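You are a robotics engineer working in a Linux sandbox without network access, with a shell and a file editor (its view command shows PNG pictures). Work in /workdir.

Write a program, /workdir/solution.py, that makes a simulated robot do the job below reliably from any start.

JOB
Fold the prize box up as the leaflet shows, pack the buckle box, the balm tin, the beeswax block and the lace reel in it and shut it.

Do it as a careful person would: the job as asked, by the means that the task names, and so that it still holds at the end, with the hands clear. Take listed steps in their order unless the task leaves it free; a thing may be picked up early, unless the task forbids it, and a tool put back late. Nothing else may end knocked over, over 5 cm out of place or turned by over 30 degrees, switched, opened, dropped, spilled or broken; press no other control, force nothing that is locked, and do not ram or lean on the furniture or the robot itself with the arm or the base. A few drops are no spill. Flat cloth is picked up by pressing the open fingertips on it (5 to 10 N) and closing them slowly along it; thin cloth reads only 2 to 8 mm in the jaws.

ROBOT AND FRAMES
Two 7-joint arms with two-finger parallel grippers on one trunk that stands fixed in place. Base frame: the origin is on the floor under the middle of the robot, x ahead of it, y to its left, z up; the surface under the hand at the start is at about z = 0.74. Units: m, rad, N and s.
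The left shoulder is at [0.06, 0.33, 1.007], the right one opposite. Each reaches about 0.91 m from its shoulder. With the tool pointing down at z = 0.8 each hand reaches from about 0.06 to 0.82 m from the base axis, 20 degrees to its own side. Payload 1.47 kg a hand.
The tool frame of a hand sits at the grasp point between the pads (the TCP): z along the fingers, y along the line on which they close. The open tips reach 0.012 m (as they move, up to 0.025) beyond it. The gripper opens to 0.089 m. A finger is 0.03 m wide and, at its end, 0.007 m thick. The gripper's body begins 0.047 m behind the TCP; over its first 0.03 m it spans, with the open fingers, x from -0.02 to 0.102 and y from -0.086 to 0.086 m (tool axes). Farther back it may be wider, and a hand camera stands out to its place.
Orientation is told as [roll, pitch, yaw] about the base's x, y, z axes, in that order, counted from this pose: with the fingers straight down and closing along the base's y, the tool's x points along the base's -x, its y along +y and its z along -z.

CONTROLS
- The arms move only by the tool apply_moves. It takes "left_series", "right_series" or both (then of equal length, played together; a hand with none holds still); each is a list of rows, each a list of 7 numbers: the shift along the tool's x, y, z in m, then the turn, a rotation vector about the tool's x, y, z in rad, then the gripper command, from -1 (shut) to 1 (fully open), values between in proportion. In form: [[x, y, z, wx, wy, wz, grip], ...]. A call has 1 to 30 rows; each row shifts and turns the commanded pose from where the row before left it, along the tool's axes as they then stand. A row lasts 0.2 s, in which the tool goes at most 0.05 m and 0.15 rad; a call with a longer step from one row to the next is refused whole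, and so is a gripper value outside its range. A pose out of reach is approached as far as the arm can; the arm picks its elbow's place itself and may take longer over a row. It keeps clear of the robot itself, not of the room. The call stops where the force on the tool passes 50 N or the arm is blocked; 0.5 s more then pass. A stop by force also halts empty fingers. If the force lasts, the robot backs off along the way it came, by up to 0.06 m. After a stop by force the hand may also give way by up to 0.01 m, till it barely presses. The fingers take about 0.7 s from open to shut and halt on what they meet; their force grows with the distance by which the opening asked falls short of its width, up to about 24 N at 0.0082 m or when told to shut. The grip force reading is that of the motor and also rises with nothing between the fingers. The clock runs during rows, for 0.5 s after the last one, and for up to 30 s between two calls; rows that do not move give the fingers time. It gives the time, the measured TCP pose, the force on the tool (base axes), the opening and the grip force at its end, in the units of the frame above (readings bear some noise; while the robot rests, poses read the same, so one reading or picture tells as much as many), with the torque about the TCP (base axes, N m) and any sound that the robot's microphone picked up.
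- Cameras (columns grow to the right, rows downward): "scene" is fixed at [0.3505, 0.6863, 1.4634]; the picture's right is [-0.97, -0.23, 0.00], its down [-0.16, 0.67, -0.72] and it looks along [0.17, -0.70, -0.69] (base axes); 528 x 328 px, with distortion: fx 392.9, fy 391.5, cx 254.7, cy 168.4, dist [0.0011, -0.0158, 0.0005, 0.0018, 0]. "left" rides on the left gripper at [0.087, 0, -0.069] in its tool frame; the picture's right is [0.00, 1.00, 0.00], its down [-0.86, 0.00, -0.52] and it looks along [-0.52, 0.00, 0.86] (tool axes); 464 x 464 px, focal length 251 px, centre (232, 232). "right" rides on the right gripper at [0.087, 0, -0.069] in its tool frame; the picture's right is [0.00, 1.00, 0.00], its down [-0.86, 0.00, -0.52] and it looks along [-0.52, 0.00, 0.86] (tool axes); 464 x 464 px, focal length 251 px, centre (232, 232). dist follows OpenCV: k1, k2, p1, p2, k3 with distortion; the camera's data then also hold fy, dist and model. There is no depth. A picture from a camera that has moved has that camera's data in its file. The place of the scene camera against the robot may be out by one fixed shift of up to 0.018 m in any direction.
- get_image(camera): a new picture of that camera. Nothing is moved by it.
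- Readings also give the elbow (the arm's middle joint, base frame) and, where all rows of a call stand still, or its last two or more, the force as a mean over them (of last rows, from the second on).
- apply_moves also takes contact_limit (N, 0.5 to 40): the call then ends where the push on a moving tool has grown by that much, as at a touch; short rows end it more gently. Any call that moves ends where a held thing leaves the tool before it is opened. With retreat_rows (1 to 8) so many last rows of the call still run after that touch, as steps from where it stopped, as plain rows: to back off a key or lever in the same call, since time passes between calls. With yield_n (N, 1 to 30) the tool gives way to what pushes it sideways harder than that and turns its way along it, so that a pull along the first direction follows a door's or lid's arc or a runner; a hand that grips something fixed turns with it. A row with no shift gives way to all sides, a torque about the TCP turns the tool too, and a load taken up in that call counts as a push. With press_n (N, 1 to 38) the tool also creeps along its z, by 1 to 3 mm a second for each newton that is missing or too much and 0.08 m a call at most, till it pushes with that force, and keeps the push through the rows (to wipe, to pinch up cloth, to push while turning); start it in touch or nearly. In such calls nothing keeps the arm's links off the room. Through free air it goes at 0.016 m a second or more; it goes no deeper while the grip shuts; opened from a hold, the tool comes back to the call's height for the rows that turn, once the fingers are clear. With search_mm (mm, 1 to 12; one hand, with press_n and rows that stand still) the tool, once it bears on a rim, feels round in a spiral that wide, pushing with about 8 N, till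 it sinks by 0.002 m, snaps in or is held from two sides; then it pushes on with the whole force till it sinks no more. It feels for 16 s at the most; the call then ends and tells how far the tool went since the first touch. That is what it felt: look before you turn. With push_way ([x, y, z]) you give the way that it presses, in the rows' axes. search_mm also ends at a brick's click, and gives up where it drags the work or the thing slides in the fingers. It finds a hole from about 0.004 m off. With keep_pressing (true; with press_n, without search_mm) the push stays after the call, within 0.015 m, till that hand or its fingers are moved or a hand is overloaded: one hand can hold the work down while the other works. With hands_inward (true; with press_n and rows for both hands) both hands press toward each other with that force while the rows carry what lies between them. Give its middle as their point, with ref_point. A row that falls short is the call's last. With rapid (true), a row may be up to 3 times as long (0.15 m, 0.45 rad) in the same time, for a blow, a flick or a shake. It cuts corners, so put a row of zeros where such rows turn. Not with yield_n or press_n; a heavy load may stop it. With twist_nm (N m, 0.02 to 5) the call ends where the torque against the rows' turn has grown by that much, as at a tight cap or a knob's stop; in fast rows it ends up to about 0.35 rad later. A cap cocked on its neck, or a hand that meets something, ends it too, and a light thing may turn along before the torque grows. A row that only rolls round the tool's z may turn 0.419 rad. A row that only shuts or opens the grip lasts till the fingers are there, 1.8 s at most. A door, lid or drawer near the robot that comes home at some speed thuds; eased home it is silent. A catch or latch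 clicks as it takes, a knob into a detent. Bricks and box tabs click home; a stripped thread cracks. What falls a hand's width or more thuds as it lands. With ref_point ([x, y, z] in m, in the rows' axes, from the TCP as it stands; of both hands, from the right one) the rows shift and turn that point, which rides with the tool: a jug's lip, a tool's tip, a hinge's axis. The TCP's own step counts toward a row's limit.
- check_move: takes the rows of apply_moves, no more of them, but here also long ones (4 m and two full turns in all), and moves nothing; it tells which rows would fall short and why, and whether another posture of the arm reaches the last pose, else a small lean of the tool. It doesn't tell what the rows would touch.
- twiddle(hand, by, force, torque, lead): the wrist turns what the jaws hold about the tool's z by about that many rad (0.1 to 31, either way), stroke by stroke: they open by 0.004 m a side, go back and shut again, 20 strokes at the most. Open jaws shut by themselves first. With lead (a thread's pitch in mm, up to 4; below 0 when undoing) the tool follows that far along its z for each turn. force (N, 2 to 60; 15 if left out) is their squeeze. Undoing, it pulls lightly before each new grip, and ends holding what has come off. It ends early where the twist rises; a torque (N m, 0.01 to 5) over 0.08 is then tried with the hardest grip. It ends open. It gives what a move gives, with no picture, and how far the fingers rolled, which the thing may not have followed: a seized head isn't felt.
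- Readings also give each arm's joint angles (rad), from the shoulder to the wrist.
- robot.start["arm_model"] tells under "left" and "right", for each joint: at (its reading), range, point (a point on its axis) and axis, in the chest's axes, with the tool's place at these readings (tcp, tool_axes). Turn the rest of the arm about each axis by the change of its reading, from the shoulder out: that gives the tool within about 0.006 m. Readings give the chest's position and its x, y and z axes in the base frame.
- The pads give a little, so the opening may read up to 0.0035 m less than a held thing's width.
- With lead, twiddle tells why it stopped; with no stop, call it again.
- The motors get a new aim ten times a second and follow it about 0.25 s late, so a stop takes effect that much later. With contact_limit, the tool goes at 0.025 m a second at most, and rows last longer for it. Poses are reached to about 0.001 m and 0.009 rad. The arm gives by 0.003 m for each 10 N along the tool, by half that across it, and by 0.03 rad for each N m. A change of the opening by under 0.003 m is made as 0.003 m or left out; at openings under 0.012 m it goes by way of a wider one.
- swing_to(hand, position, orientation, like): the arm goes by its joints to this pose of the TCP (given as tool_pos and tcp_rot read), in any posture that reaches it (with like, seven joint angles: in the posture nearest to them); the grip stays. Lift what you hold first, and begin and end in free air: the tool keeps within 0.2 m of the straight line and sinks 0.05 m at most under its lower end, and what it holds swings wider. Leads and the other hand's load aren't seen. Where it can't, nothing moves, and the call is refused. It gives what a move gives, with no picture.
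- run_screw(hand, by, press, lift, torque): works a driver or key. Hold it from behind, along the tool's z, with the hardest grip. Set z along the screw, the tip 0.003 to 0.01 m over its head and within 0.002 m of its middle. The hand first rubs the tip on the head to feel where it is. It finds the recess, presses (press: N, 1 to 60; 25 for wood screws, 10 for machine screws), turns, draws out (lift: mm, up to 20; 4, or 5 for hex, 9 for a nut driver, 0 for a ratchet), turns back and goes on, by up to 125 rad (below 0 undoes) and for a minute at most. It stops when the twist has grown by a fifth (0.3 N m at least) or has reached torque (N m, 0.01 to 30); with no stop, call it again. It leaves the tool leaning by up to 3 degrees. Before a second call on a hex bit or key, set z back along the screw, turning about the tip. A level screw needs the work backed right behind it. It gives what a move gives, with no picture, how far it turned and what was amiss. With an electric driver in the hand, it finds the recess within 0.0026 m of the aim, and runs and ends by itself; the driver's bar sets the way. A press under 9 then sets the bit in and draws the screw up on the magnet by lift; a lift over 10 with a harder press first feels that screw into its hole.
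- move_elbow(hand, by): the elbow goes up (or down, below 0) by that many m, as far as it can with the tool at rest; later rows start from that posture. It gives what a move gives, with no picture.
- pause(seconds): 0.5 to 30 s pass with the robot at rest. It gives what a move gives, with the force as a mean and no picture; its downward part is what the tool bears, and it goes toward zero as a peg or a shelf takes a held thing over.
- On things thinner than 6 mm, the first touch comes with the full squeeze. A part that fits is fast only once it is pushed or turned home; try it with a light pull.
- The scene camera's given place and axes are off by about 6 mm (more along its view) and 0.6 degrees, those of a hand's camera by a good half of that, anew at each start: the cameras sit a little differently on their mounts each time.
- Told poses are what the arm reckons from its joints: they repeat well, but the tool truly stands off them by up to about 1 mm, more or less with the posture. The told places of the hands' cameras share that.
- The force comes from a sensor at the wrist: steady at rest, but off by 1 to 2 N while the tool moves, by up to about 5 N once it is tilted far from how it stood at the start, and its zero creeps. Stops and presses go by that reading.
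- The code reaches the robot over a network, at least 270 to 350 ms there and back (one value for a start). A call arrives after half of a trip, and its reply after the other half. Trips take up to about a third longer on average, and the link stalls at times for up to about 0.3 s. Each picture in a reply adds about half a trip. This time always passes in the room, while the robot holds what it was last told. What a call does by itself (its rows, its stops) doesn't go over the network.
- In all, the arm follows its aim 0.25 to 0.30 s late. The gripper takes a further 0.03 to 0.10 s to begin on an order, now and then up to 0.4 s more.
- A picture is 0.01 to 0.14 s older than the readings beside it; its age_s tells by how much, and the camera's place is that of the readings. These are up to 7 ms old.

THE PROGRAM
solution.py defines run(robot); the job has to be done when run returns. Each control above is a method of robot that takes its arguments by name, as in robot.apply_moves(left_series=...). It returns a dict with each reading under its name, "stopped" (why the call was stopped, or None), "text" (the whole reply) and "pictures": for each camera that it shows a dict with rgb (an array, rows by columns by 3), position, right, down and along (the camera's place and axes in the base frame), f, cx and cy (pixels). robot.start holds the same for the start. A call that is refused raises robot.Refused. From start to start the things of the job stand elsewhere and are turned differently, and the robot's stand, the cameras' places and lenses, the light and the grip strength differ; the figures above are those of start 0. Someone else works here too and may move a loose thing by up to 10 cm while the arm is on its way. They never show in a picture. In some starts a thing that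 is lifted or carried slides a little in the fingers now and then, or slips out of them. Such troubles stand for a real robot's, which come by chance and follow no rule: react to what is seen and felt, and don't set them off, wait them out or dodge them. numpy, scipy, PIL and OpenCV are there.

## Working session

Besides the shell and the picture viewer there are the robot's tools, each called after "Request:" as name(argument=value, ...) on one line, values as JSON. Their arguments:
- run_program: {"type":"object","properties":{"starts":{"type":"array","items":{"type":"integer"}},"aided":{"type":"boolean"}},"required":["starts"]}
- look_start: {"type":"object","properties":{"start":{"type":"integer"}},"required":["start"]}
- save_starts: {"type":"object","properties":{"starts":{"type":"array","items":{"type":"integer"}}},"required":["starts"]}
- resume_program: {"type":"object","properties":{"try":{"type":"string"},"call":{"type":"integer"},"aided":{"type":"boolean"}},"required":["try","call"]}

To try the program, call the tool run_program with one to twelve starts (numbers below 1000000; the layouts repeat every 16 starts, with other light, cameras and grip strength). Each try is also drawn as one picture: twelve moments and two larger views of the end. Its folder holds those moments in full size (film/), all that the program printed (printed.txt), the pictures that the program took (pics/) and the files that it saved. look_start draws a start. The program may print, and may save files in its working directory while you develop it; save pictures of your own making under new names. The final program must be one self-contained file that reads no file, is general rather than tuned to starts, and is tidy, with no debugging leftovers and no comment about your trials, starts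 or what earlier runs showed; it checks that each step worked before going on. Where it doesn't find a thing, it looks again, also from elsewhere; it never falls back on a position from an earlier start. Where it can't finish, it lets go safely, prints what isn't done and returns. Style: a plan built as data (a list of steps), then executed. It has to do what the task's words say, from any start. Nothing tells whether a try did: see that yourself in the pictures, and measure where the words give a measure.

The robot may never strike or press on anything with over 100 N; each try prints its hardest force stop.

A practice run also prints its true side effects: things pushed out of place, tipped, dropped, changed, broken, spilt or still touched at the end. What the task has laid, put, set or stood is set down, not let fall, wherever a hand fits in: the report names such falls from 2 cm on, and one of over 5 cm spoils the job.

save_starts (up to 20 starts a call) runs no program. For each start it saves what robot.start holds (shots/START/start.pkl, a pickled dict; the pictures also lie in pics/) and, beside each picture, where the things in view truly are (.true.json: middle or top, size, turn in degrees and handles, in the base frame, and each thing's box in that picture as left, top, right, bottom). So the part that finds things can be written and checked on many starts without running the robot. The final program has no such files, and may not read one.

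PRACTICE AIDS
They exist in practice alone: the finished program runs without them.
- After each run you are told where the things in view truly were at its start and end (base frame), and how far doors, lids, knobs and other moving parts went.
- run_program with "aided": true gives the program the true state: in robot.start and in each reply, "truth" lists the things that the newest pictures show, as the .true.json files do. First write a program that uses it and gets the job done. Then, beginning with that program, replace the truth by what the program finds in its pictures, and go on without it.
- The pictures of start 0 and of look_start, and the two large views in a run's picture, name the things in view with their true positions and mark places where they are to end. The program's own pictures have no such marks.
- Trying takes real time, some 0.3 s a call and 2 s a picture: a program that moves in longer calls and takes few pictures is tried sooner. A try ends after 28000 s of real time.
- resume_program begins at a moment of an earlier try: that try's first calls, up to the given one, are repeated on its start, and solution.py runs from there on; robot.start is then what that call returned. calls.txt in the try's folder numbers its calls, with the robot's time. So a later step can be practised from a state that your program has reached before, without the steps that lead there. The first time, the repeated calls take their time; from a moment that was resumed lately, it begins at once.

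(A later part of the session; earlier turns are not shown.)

```bash
cd /workdir && cat src/see.py
```

```text
def strip(x0, x1, y0, y1):
    return [(x0, y0), (x1, y0), (x1, y1), (x0, y1)]


def panels():
    """The flat blank: for each panel its parent, a point of its hinge, the way it points and its outline."""
    found = {
        "base": (None, (0, 0), 0, strip(-91.5, 91.5, -76.5, 76.5)),
        "front wall": ("base", (0, -76.5), 270, strip(-91.5, 91.5, -76.5, -125.5)),
        "wall top": ("front wall", (0, -125.5), 270, strip(-90, 90, -125.5, -132.2)),
        "inner wall": ("wall top", (0, -132.2), 270, [(88.5, -132.2), (86, -179), (-86, -179), (-88.5, -132.2)]),
        "back wall": ("base", (0, 76.5), 90, strip(-91.5, 91.5, 76.5, 126)),
        "lid": ("back wall", (0, 126), 90, strip(-87, 87, 126, 269)),
        "flap": ("lid", (0, 269), 90, [(81, 269), (70, 309), (-70, 309), (-81, 269)])}
    for hand, s in SIGN.items():
        for name, parent, hinge, out, outline in (
                (" side", "base", (91.5, 0), OUT[hand], strip(91.5, 140.5, -73.2, 73.2)),
                (" front ear", hand + " side", (0, -73.2), 270,
                 [(93, -73.2), (139.5, -73.2), (138.5, -113), (128, -132), (94, -132)]),
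                (" back ear", hand + " side", (0, 73.2), 90,
                 [(93, 73.2), (139.5, 73.2), (138.5, 111), (128, 128.5), (94, 128.5)]),
                (" wing", "lid", (87, 0), OUT[hand],
                 [(87, 129), (103, 140), (117, 156), (126, 175), (126, 245.5), (87, 262.5)]),
                (" tab", "inner wall", (0, -179), 270, strip(33, 69, -179, -181.8))):
            found[hand + name] = (parent, (s * hinge[0], hinge[1]), out, [(s * x, y) for x, y in outline])
    return found


PANELS = panels()
# The rolled front shows best by the inner rim of its top; so its model leans in as far as that rim.
LOCKED = {"front wall": 100, "wall top": 80, "inner wall": 90, "left side": 90, "right side": 90,
          "left front ear": 125, "right front ear": 125}


def rim_marks(pitch=5.0):
    """Marks along the rims of all panels: the panel's number, the place and the step to the next mark."""
    marks = []
    for number, (_, _, _, outline) in enumerate(PANELS.values()):
        for a, b in zip(outline, outline[1:] + outline[:1]):
            a, b = vec(*a, 1.5), vec(*b, 1.5)
            n = max(1, round(np.linalg.norm(b - a) / pitch))
            marks += [(number, a + (b - a) * (i + 0.5) / n, (b - a) / n) for i in range(n)]
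    return map(np.array, zip(*marks))


OWNER, MARKS, STEPS = rim_marks()
CUT = np.array([name.endswith(("side", "ear", "wing", "flap")) for name in PANELS])[OWNER]
EAR = np.array([name.endswith("ear") for name in PANELS])[OWNER]


def sample(image, pixels):
    pixels = pixels.astype(np.float32)
    found = cv2.remap(image, pixels.reshape(len(pixels), -1, 2), None, cv2.INTER_LINEAR)
    return found.reshape(pixels.shape[:-1] + image.shape[2:])


def grown(mask, px):
    """The mask grown by so many pixels, or shrunk if that is below zero."""
    disc = cv2.getStructuringElement(cv2.MORPH_ELLIPSE, (2 * abs(px) + 1,) * 2)
    return (cv2.dilate if px > 0 else cv2.erode)(mask.astype(np.uint8), disc) > 0


def unclipped(channel, guess):
    """A colour channel, with the guess in those places where too much light has clipped it."""
    return channel + np.clip((channel - 238) / 14, 0, 1) * np.maximum(guess - channel, 0)


class Camera:
    def __init__(self, position, axes, focal=250.0, centre=(232, 232)):
        self.position, self.axes, self.focal, self.centre = position, axes, focal, vec(*centre)

    def pixels(self, points):
        d = (points - self.position) @ self.axes
        return self.focal * d[..., :2] / np.maximum(d[..., 2:], 20.0) + self.centre

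    def places(self, pixels, z):
        """Where the rays of these pixels meet the plane z above the table."""
        flat = (pixels - self.centre) / self.focal
        rays = np.concatenate([flat, np.ones_like(flat[..., :1])], -1) @ self.axes.T
        return self.position + rays * (TABLE + z - self.position[2]) / np.minimum(rays[..., 2:], -0.05)

    def reseated(self, mount):
        return Camera(self.position + self.axes @ mount[:3], self.axes @ turn(mount[3:]), self.focal, self.centre)


class View:
    """A hand's picture. Its shade is high on wood and lower on card, whatever the wood's grain."""

    def __init__(self, hand, picture, mount):
        self.hand, axes = hand, np.array([picture["right"], picture["down"], picture["along"]], float).T
        self.told = Camera(1000 * vec(*picture["position"]), axes, picture["f"], (picture["cx"], picture["cy"]))
        self.camera = self.told.reseated(mount)
        self.rgb = cv2.GaussianBlur(picture["rgb"].astype(np.float32), (0, 0), 0.7)
        high, highest = np.percentile(self.rgb[:300, :, 0], (92, 99.7))
        if highest - high < 7:          # red piles up at this camera's white level
            self.rgb *= 255 / (highest + 1)
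        red, green, blue = self.rgb.transpose(2, 0, 1)
        green = unclipped(green, 1.45 * blue * (blue < 225))
        red = unclipped(red, 1.25 * green * (blue < 225))
        wood = np.maximum(red + 0.5 * green - 0.85 * blue, 0)
        wood /= np.percentile(wood[:280], 88) + 1
        self.shade = np.log(wood + 0.15)
        bright = self.rgb.max(2)
        clear = ~grown(grown(bright < 0.33 * np.percentile(bright, 90), -3), 8)
        clear[:4] = clear[385:] = clear[:, :4] = clear[:, -4:] = False
        self.clear = clear.astype(np.float32)
        brown = (red - blue > 0.16 * red) & (green > blue) & (red > 0.97 * green)
        self.brown, self.tan = brown.astype(np.float32), (brown & (wood > 0.42)).astype(np.float32)
        groove = cv2.dilate(cv2.morphologyEx(self.shade, cv2.MORPH_BLACKHAT, np.ones((5, 5))), np.ones((3, 3)))
        wide = cv2.dilate(groove, np.ones((3, 3)))
        grain = np.median(np.append(wide[:280][brown[:280]], 0.02))
        self.dark, self.faint = np.clip((groove - 0.09) / 0.05, -1, 1), np.clip((wide / grain - 3) / 1.5, -1, 1)

    def steps(self, pixels, normals, reach):
        """How the shade rises along each normal, at offsets of up to `reach` pixels."""
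        offsets = np.arange(-reach - 1.5, reach + 1.6, 0.5)
        pixels = pixels[:, None] + offsets[:, None] * normals[:, None]
        line, brown = sample(self.shade, pixels), sample(self.brown, pixels)
        return offsets[3:-3], (line[:, 6:] - line[:, :-6]) * (brown[:, :-6] > 0.5)


class Box:
    """The box as it is believed to stand: its frame and the angles of its hinges."""

    def __init__(self, frame, angles=()):
        self.frame, self.angles = frame, {**dict.fromkeys(PANELS, 0.0), **dict(angles)}
        placed = {None: (frame.axes, frame.origin)}
        for name, (parent, hinge, out, _) in PANELS.items():
            (axes, origin), hinge = placed[parent], vec(*hinge, 1.5)
            bent = axes @ turn(way(out - 90) * self.angles[name]) if self.angles[name] else axes
            placed[name] = (bent, origin + (axes - bent) @ hinge)
        self.axes, self.origins = map(np.array, zip(*[placed[name] for name in PANELS]))

    def folded(self, angles):
        return Box(self.frame, {**self.angles, **angles})

    @property
    def top(self):
        return max(self.marks()[:, 2].max() - TABLE, 52.0)

    @property
    def covered(self):
        return self.angles["back wall"] + self.angles["lid"] > 150

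    def marks(self, which=slice(None), offset=0.0):
        owner = OWNER[which]
        return np.einsum("nij,nj->ni", self.axes[owner], MARKS[which] + offset) + self.origins[owner]

    def rims(self, camera):
        """The marks' pixels, the rims' normals there and the pixels from mark to mark."""
        pixels = camera.pixels(self.marks())
        along = camera.pixels(self.marks(offset=STEPS)) - pixels
        length = np.linalg.norm(along, axis=1) + 1e-6
        return pixels, along[:, ::-1] * (1, -1) / length[:, None], length

    def silhouette(self, camera):
        """The marks on the box's outline in a picture: numbers, offsets to the face, pixels, normals, lengths."""
        cover = np.zeros((464, 464), np.uint8)
        for (_, _, _, outline), axes, origin in zip(PANELS.values(), self.axes, self.origins):
            corners = camera.pixels(np.array([(x, y, z) for x, y in outline for z in (0, 3)]) @ axes.T + origin)
            cv2.fillConvexPoly(cover, cv2.convexHull((16 * corners).astype(np.int32)), 1, shift=4)
        pixels, normals, length = self.rims(camera)
        thick = ((camera.pixels(self.marks(offset=1.5 * UP)) - pixels) * normals).sum(1)
        number = np.tile(np.arange(len(pixels)), 2)
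        normals, thick = np.vstack([normals, -normals]), np.hstack([thick, -thick])
        pixels = pixels[number] + abs(thick)[:, None] * normals
        keep = sample(cover, pixels[:, None] + vec(2, 3.5, 5)[:, None] * normals[:, None]).max(1) == 0
        keep &= (abs(pixels - 232).max(1) < 226) & (length[number] > 0.8)
        return number[keep], np.sign(thick[keep])[:, None] * 1.5 * UP, pixels[keep], normals[keep], length[number[keep]]

    def visible(self, view, camera=None):
        """The part of the silhouette that stands against the wood with nothing dark near it."""
        parts = self.silhouette(camera or view.camera)
        pixels, normals = parts[2:4]
        keep = sample(view.clear, pixels) * sample(view.tan, pixels + 6 * normals) > 0.9 if len(pixels) else []
        return [part[keep] for part in parts]

    def support(self, views, slack=1.5):
        """The pixels of outline that the pictures bear out, and those that they should."""
        found = expected = 0.0
        for view in views:
            _, _, pixels, normals, length = self.visible(view)
            if len(pixels):
                found += length @ np.clip((view.steps(pixels, normals, slack)[1].max(1) - 0.04) / 0.06, 0, 1)
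                expected += length.sum()
        return found, expected

    def flutes(self, view):
        """By how many pixels the standing panels' dark cut edges are seen, rather than missed."""
        marks, (pixels, _, length) = self.marks(), self.rims(view.camera)
        rays = marks - view.camera.position
        edge_on = abs((rays * self.axes[OWNER, :, 2]).sum(1)) < 0.7 * np.linalg.norm(rays, axis=1)
        counts = length * edge_on * CUT * (marks[:, 2] > TABLE + 24) * sample(view.clear, pixels)
        return counts @ np.where(EAR, sample(view.faint, pixels), sample(view.dark, pixels))


def fit(box, views, hinges=(), mounts=None, reaches=(10, 7, 4, 3, 2, 2)):
    """Lays the box's outline on the edges in the pictures. Given `mounts`, it corrects these camera seats too."""
    seats, n = list(mounts or ()), 3 + len(hinges)
    start = np.hstack([box.frame.origin[:2], box.frame.yaw, [box.angles[h] for h in hinges], *map((mounts or {}).get, seats)])
    spread = np.hstack([40, 40, 15, [12] * len(hinges), ([3.5] * 3 + [0.35] * 3) * len(seats)])
    usual = start * (np.arange(len(start)) < n)

    def state(p):
        tried = dict(zip(seats, p[n:].reshape(-1, 6)))
        cameras = [view.told.reseated(tried[view.hand]) if view.hand in tried else view.camera for view in views]
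        return Box(Frame(*p[:3]), {**box.angles, **dict(zip(hinges, p[3:]))}), cameras

    p = start.copy()
    for reach in reaches:
        (now, cameras), matches = state(p), []
        for i, (view, camera) in enumerate(zip(views, cameras)):
            number, face, pixels, normals, _ = now.visible(view, camera)
            if len(number):
                offsets, rise = view.steps(pixels, normals, reach)
                best = (np.sqrt(np.maximum(rise, 0)) * np.exp(-0.2 * (offsets / reach) ** 2)).argmax(1)
                trust = np.clip((rise[np.arange(len(best)), best] - 0.04) / 0.08, 0, 1)
                matches.append((i, number, face, pixels + offsets[best, None] * normals, normals, trust))
        if not matches:
            break

        def misses(q):
            there, seen = state(q)
            return np.hstack([((seen[i].pixels(there.marks(number, face)) - edge) * normals).sum(1)
                              for i, number, face, edge, normals, _ in matches])

        miss, step = misses(p), np.zeros(len(p))
        slopes = np.array([(misses(p + d) - miss) / 0.05 for d in 0.05 * np.eye(len(p))]).T
        for scale in (0.6 * reach, 0.3 * reach, 0.25 * reach):
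            weights = np.hstack([m[-1] for m in matches]) / (1 + ((miss + slopes @ step) / scale) ** 2) / 4
            step = -np.linalg.solve((slopes.T * weights) @ slopes + np.diag(spread ** -2),
                                    (slopes.T * weights) @ miss + (p - usual) / spread ** 2)
        p += step
    box, cameras = state(p)
    if mounts:
        mounts.update(zip(seats, p[n:].reshape(-1, 6)))
        for view, camera in zip(views, cameras):
            view.camera = camera
    return box


CELL = 4.0
GRID = np.stack(np.meshgrid(np.arange(100, 1000, CELL), np.arange(-760, 640, CELL), [TABLE], indexing="ij"), -1)[:, :, 0]


def from_above(view, z):
    """The pixels of the grid's cells, and how well the picture shows each."""
    pixels = view.camera.pixels(GRID + z * UP)
    rays = GRID + z * UP - view.camera.position
    steep = (rays[..., 2] / np.linalg.norm(rays, axis=-1)) ** 4
    return pixels, (steep * (rays @ view.camera.axes[:, 2] > 30) * (sample(view.clear, pixels) > 0.99)).astype(np.float32)


def search(box, views):
    """Finds the box anywhere on the table by matching its outline, at every turn, to the edges in the pictures."""
    z = 0.4 * np.percentile(box.marks()[:, 2] - TABLE, 80)
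    field, weight = np.zeros((3, *GRID.shape[:2]), np.float32), 1e-3
    for view in views:
        pixels, shown = from_above(view, z)
        brown = sample(view.brown, pixels)
        rise = np.array(np.gradient(cv2.GaussianBlur(sample(view.shade, pixels), (0, 0), 0.8)))
        field[:2] += shown * grown(brown > 0.5, -2) * rise / np.maximum(np.hypot(*rise), 0.05)
        field[2] += shown * (1 - sample(view.tan, pixels))
        weight = weight + shown
    field = [cv2.GaussianBlur(part / weight, (0, 0), 1.2) for part in field]
    above, model = Camera(vec(0, 60, TABLE + 330), np.diag([1.0, -1.0, -1.0])), Box(Frame(0, 0, 0), box.angles)
    _, _, pixels, normals, length = model.silhouette(above)
    rim, normals = above.places(pixels, z)[:, :2] - (0, 60), normals * (1, -1) * length[:, None]
    inside = 0.9 * (model.marks()[:, :2] - (0, 60))
    found = []
    for yaw in range(-300, 60, 4):
        axes, score = turn(UP * yaw)[:2, :2], 0
        for part, places, worth in zip(field, (rim, rim, inside), (*axes @ normals.T, -1.0)):
            kernel = np.zeros((161, 161), np.float32)
            np.add.at(kernel, tuple(np.rint(places @ axes.T / CELL).astype(int).clip(-80, 80).T + 80), worth)
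            score = score + cv2.filter2D(part, -1, kernel, borderType=cv2.BORDER_CONSTANT)
        found.append((score.max(), *GRID[np.unravel_index(score.argmax(), score.shape)][:2] - axes @ (0, 60), yaw))
    peaks = [now for i, now in enumerate(found) if now >= max(found[i - 1], found[(i + 1) % len(found)])]
< truncated lines 281-312 >
...d, ~wood & (green > 238), np.ones_like(wood)])
        wood, white, seen = votes
        free, middle = wood + white > 0.5 * seen, abs(GRID[0, :, 1] + 100) < 400
        share = free[:, middle].sum(1) / np.maximum((seen > 0)[:, middle].sum(1), 50)
        self.edge = GRID[np.argmax(share > 0.6), 0, 0]
        beyond = GRID[..., 0] - self.edge       # near the edge the dark floor makes pictures too bright: white is glare
        blocked = grown(grown(~free & (beyond > 25) | (wood < 0.5 * seen) & (beyond > 340), -2), 2)
        blocked = binary_fill_holes(grown(grown(blocked, 8), -8))
        _, labels, stats, _ = cv2.connectedComponentsWithStats(blocked.astype(np.uint8))
        blocked &= stats[labels, cv2.CC_STAT_AREA] > 100        # smaller spots are knots in the wood
        self.map = CELL * (distance_transform_edt(~blocked) - distance_transform_edt(blocked))

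    def room(self, places):
        cells = np.clip(np.rint((places - GRID[0, 0, :2]) / CELL).astype(int), 0, np.array(self.map.shape) - 1)
        return self.map[cells[..., 0], cells[..., 1]]


Sighting = namedtuple("Sighting", "miss place yaw")
ODD = 50        # a sighting that misses by so much has the thing's colour, but not the shape in which it lies flat


class Thing:
    """A thing to pack: its length and width, its spot in the box, and scores that are about 1 on its faces."""

    HEIGHT = 20.0
    RAYS = np.array([way(a)[:2] for a in range(0, 360, 15)])

    def __init__(self, name, size, spot, *colours):
        self.name, self.size, self.spot, self.colours = name, vec(*size), vec(*spot), colours
        self.round = size[0] == size[1]
        self.extents = np.array([self.extent(yaw) for yaw in range(180)])

    def extent(self, yaw, rays=RAYS):
        """How far it reaches from its middle along each ray."""
        if self.round:
            return np.full(len(rays), self.size[0] / 2)
        return abs(rays @ turn(UP * yaw)[:2, :2]) @ self.size / 2

    def distance(self, offsets, yaw):
        """How far these offsets from the middle of its foot lie beside it, or else over its middle."""
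        return np.maximum((offsets[..., :2] @ self.RAYS.T - self.extent(yaw)).max(-1), offsets[..., 2] - self.HEIGHT / 2)

    def body(self, yaw):
        """Points all over it, from its middle."""
        points = self.RAYS if self.round else np.array(list(product(np.linspace(-1, 1, 5), repeat=2)))
        return (points * self.size / 2) @ turn(UP * yaw)[:, :2].T

    def match(self, pixels, camera, level):
        """The place and yaw at which its outline best meets that of these pixels."""
        z = level(camera.places(pixels.mean(0), 25))
        rim = camera.places(pixels, z + self.HEIGHT)[:, :2]
        seen, foot = (rim @ self.RAYS.T).max(0), self.RAYS @ camera.position[:2]
        shrink = 1 - self.HEIGHT / (camera.position[2] - TABLE - z)
        middles = np.tile(rim.mean(0), (len(self.extents), 1))
        for _ in range(4):
            top = middles @ self.RAYS.T + self.extents
            miss = seen - np.maximum(top, foot + shrink * (top - foot))
            middles += 2 * miss @ self.RAYS / len(self.RAYS)
        miss = np.hypot(miss.std(1), (miss.mean(1) + 2) / 2)       # round corners make things look a little small
        return Sighting(miss.min(), vec(*middles[miss.argmin()], TABLE + z), float(miss.argmin()))

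    def patches(self, score, thresholds, camera, level):
        """For the patches over these thresholds that have its shape: the sighting, the score and its contrast."""
        for least in thresholds:
            mask = grown(grown(score > least, 1), -1).astype(np.uint8)
            for patch in cv2.findContours(mask, cv2.RETR_LIST, cv2.CHAIN_APPROX_SIMPLE)[0]:
                hull = cv2.convexHull(patch)
                if cv2.contourArea(hull) < 150 or cv2.contourArea(patch, oriented=True) > 0:
                    continue
                seen = self.match(hull[:, 0].astype(float), camera, level)
                if seen.miss < 4:
                    inside = cv2.fillConvexPoly(np.zeros_like(mask), hull, 1) > 0
                    high = np.percentile(score[inside], 70)
                    yield seen, high, high - np.median(score[grown(inside, 6) & ~grown(inside, 2)])

    def find(self, view, level, face=0):
        """The patch of its colour that best has its shape, or None. `level` tells how high things lie at a place."""
        pure = self.colours[face](*view.rgb.transpose(2, 0, 1) + 4)
        best = best_of(seen._replace(miss=seen.miss + 8 * max(0, 0.85 - high) + 8 * max(0, 0.55 - contrast))
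                       for seen, high, contrast in self.patches(pure, (0.45, 0.65, 0.85), view.camera, level))
        if best and best.miss < 4:
            return best
        vivid = pure * (pure > 0.42) * view.rgb[..., 1]         # glare pales a colour, but leaves this as it is
        vivid /= max(cv2.erode(cv2.GaussianBlur(vivid, (0, 0), 1.5), np.ones((7, 7))).max(), 40)
        return best_of(seen._replace(miss=seen.miss + 4)
                       for seen, high, contrast in self.patches(vivid, (0.74, 0.82, 0.9), view.camera, level)
                       if high > 0.96 and contrast > 0.2)

    def blots(self, view):
        """The patches of its colour that have about its size, whatever their shape; the yaw is their long way."""
        pure = self.colours[0](*view.rgb.transpose(2, 0, 1) + 4)
        pure[view.rgb.max(2) < 60] = 0
        for least in np.maximum((0.3, 0.7), np.percentile(pure[:280], 90) + 0.25):
            count, labels = cv2.connectedComponents(grown(pure > least, 12).astype(np.uint8))
            for blot in ((pure > least) & (labels == label) for label in range(1, count)):
                places = view.camera.places(np.argwhere(blot)[:, ::-1], 35)[:, :2]
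                middle, (length, width), yaw = cv2.minAreaRect(places.astype(np.float32))
                vivid = (pure * view.rgb[..., 1])[blot].mean()
                if blot.sum() > 50 and 32 < max(length, width) < 95 and vivid > 35:
                    yield Sighting(ODD + 100 / vivid, vec(*middle, TABLE), yaw + 90 * (width > length))


def best_of(sightings):
    return min(filter(None, sightings), key=lambda seen: seen.miss, default=None)


THINGS = [Thing("buckle box", (66, 46), (-35, -26), lambda r, g, b: np.minimum(b - r, 2 * (b - g)) / b / 0.48),
          Thing("balm tin", (52, 52), (-42, 32), lambda r, g, b: np.minimum(r - 2 * g + b, r - b) / r / 0.4,
                lambda r, g, b: np.minimum(4 * b / r - 2.4, 21 - 20 * g / r)),
          Thing("beeswax block", (60, 36), (38, 30), lambda r, g, b: (np.minimum(r, g) - b) / g / 0.53),
          Thing("lace reel", (48, 48), (44, -25), lambda r, g, b: (g - np.maximum(r, 0.97 * b)) / g / 0.22)]


def overhead(place, heading, height=330, lean=13):
    """The pose that has the hand's camera that high over the place."""
    return Frame(*place[:2], 0).pose(UP * height, heading, -lean * way(heading), by=(87, 0, -69 - TIP))


class Eyes:
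    """Takes the pictures and keeps what they have shown of the table, the box and the things."""

    def __init__(self, arms):
        self.arms, self.mounts = arms, {hand: np.zeros(6) for hand in HANDS}
        self.box, self.ground, self.things, self.loose = Box(Frame(0, 0, 0)), None, {}, []
        self.shifts, self.calibrated = cycle((0, 90, -70)), False
        self.fell, self.empty = {}, []      # where things slipped away, and where a finger then felt for them in vain

    def view(self, hand):
        return View(hand, self.arms.robot.get_image(camera=hand)["pictures"][hand], self.mounts[hand])

    def go(self, **goals):
        z = self.box.top + 25
        self.arms.move({hand: self.arms.travel(hand, goal, z) + at(40, goal) for hand, goal in goals.items()})
        for hand, goal in goals.items():
            self.arms.unwind(hand, goal)
            self.arms.tare(hand)

    def aside(self, hand):
        """A pose beside the box, out of the other hand's way."""
        x, y, _ = self.box.frame.origin
        return Pose((np.clip(x, 330, 480), max(np.clip(y, -400, 110) - 310 * SIGN[hand], -520), TABLE + 200),
                    np.clip(self.arms.pose[hand].heading, *{"left": (330, 450), "right": (-90, 90)}[hand]))

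    def over_box(self, hand, heading, spot=(0, 60), lean=13):
        frame = self.box.frame
        place = np.clip(frame.point((*spot, 0))[:2], (300, -400), (620, 100))
        self.go(**{hand: overhead(place, heading + np.clip(frame.yaw, -190, -70), lean=lean),
                   OTHER[hand]: self.aside(OTHER[hand])})
        return self.view(hand)

    def survey(self):
        """Looks the whole table over, each time from other places."""
        views, shift = [], next(self.shifts)
        for x, lean in ((330, 0), (580, -12)):
            self.go(**{hand: Pose((x, y + shift, TABLE + 320), 180, (lean, 0, 0)) for hand, y in zip(HANDS, (210, -260))})
            views += [self.view(hand) for hand in HANDS]
        self.ground = self.ground or Ground(views)
        self.box = search(self.box, views)
        for thing in THINGS:
            self.things[thing] = self.spot(thing, views)
        found, expected = self.box.support(views, 4)
        if found < max(0.5 * expected, 280):
            raise Trouble("the box is not to be seen")
        if not self.calibrated:         # a first guess at how the cameras sit
            self.box = fit(self.box, views, mounts=self.mounts)

    def calibrate(self):
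        """Finds how the cameras sit on the hands, from views of the flat box from opposite sides."""
        views = [self.over_box(*how) for how in (("left", 360), ("right", 0), ("right", 180))]
        mounts = dict(self.mounts)
        box = fit(self.box, views, mounts=mounts, reaches=(12, 10, 7, 4, 3, 2, 2))
        if not borne_out(box, views):
            raise Trouble("the pictures of the box disagree")
        self.box, self.mounts, self.calibrated = box, mounts, True

    def look(self, states=()):
        """Measures the box, and what lies in it, from above; looks farther afield where it isn't found."""
        for attempt in range(4):
            views, before = [self.over_box("right", 180)], self.box
            if states:
                views.append(self.over_box("right", 180, (-110, 110), 0))
            box = locate(before, views, states, self.loose)
            if not borne_out(box, views):
                box = max(box, locate(search(box, views), views, states, self.loose), key=lambda b: merit(b, views))
            self.looked(box, views)
            if borne_out(box, views):
                self.box = box
                if np.linalg.norm(box.frame.origin - before.frame.origin) < 40:
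                    seen = {thing: self.spot(thing, views[:1]) for thing in THINGS}
                    self.things.update({thing: now for thing, now in seen.items()
                                        if now and (self.in_tray(now.place) or thing in self.fell)})
                    return
            elif attempt < 3:
                self.survey()
        raise Trouble("the box is not to be made out")

    def lid_angle(self):
        """How far the nearly shut lid has come over, by a slanting look from behind."""
        self.go(right=self.box.frame.pose((0, 220, 240), 360, (-10, 32, 0), by=(87, 0, -69 - TIP)))
        box = self.box.folded({"back wall": 88, "lid": 90})
        box = locate(box, [self.view("right")], [[{"lid": lid} for lid in range(60, 90, 2)]], ())
        self.looked(box, [])
        return 88 + box.angles["lid"]

    def looked(self, box, views):
        pass

    def in_tray(self, place):
        return np.all(abs(self.box.frame.local(place)[:2]) < (90, 75))

    def level(self, place, lift=0):
        """How high a thing lies there: on the box's floor, on the board or on the table."""
        return max(0, lift + (3 if self.in_tray(place) else 12 if self.ground.room(place[:2]) < 0 else 0))

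    def spot(self, thing, views, lift=0):
        """The best sighting of the thing, if it lies that high over the ground; one that fell may lie any way up."""
        level = partial(self.level, lift=lift)
        seen = best_of(thing.find(view, level) for view in views)
        if seen or thing not in self.fell:
            return seen
        others = [thing.find(view, level, face) for view in views for face in range(1, len(thing.colours))]
        others += [blot for view in views for blot in thing.blots(view)
                   if all(np.linalg.norm(blot.place - place) > 25 for place in self.empty)]
        return best_of(seen for seen in others if seen and np.linalg.norm(seen.place - self.fell[thing]) < 280)

    def seek(self, thing):
        """Looks straight down on the thing with the left hand's camera, and gives that picture."""
        for _ in range(4):
            if not self.things[thing]:
                self.survey()
            before, self.things[thing] = self.things[thing], None
            if before:
                self.go(left=overhead(before.place, outward("left", before.place), 260), right=self.aside("right"))
                view = self.view("left")
                self.things[thing] = seen = self.spot(thing, [view])
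                if seen and np.linalg.norm(seen.place - before.place) < 30:
                    return view
        raise Trouble("the " + thing.name + " is not to be seen")

    def pinpoint(self, thing, views):
        """The sighting from above, at the height at which a slanting picture agrees with it; or None."""
        agreed = []
        for lift in (0, -12, 8, 16, 24, 32, 40):
            above, aslant = (self.spot(thing, [view], lift) for view in views)
            if above and aslant:
                agreed.append(above._replace(miss=np.linalg.norm(above.place - aslant.place) + 3 * bool(lift)))
        return best_of(seen for seen in agreed if seen.miss < 8)

    def from_walls(self, places):
        """How far these places are from the tray's walls and its open lid."""
        local = self.box.frame.local(places)[..., :2]
        return np.maximum(((89, 69) - abs(local - (0, 2))).min(-1), (abs(local - (0, 82)) - (94, 161)).max(-1))

    def from_others(self, places, thing):
        """How far these places are from the other things."""
        gaps = [other.distance(places - seen.place, seen.yaw) for other, seen in self.things.items()
                if seen and other is not thing]
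        return np.min([np.full(places.shape[:-1], 99.0), *gaps], 0)

    def packed(self, thing):
        """Whether the thing has been set down in its own quarter of the tray, and not on another one."""
        seen, frame = self.things[thing], self.box.frame
        if not seen or thing in self.fell:
            return False
        body = seen.place + thing.body(seen.yaw)
        return (np.all(abs(frame.local(body)[:, :2] - thing.spot) < thing.size / 2 + 13)
                and self.from_others(body, thing).min() > -5)
```

```bash
cd /workdir && sed -n 1,22p src/see.py | head -5; sed -n 278,316p src/see.py
```

```text
def strip(x0, x1, y0, y1):
    return [(x0, y0), (x1, y0), (x1, y1), (x0, y1)]

            score = score + cv2.filter2D(part, -1, kernel, borderType=cv2.BORDER_CONSTANT)
        found.append((score.max(), *GRID[np.unravel_index(score.argmax(), score.shape)][:2] - axes @ (0, 60), yaw))
    peaks = [now for i, now in enumerate(found) if now >= max(found[i - 1], found[(i + 1) % len(found)])]
    fits = [fit(Box(Frame(*pose), box.angles), views) for _, *pose in sorted(peaks)[-4:]]
    return max(fits, key=lambda fitted: merit(fitted, views, 3))


def merit(box, views, slack=1.5):
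    found, expected = box.support(views, slack)
    return found - 0.5 * expected + (0 if box.covered else 0.5 * sum(map(box.flutes, views)))


def locate(box, views, states, loose):
    """Fits the box's place, picks the likeliest of the states and refines it along with the loose hinges."""
    box = fit(box, views, reaches=(10, 7, 4))
    for choices in states:
        box = max([box] + [box.folded(angles) for angles in choices], key=lambda tried: merit(tried, views, 2))
    return fit(box, views, loose, reaches=(5, 4, 3, 2, 2))


def borne_out(box, views):
    found, expected = box.support(views, 2)
    return found > max(0.55 * expected, 180)


class Ground:
    """The table as the survey shows it: where its near edge runs and how much room there is at each place."""

    def __init__(self, views):
        votes = 0
        for view in views:
            pixels, shown = from_above(view, 0)
            red, green, blue = sample(view.rgb, pixels).transpose(2, 0, 1)
            wood = (sample(view.tan, pixels) > 0.5) & (red - blue > 0.21 * red)
            votes = votes + shown * np.array([wood, ~wood & (green > 238), np.ones_like(wood)])
        wood, white, seen = votes
        free, middle = wood + white > 0.5 * seen, abs(GRID[0, :, 1] + 100) < 400
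        share = free[:, middle].sum(1) / np.maximum((seen > 0)[:, middle].sum(1), 50)
        self.edge = GRID[np.argmax(share > 0.6), 0, 0]
```

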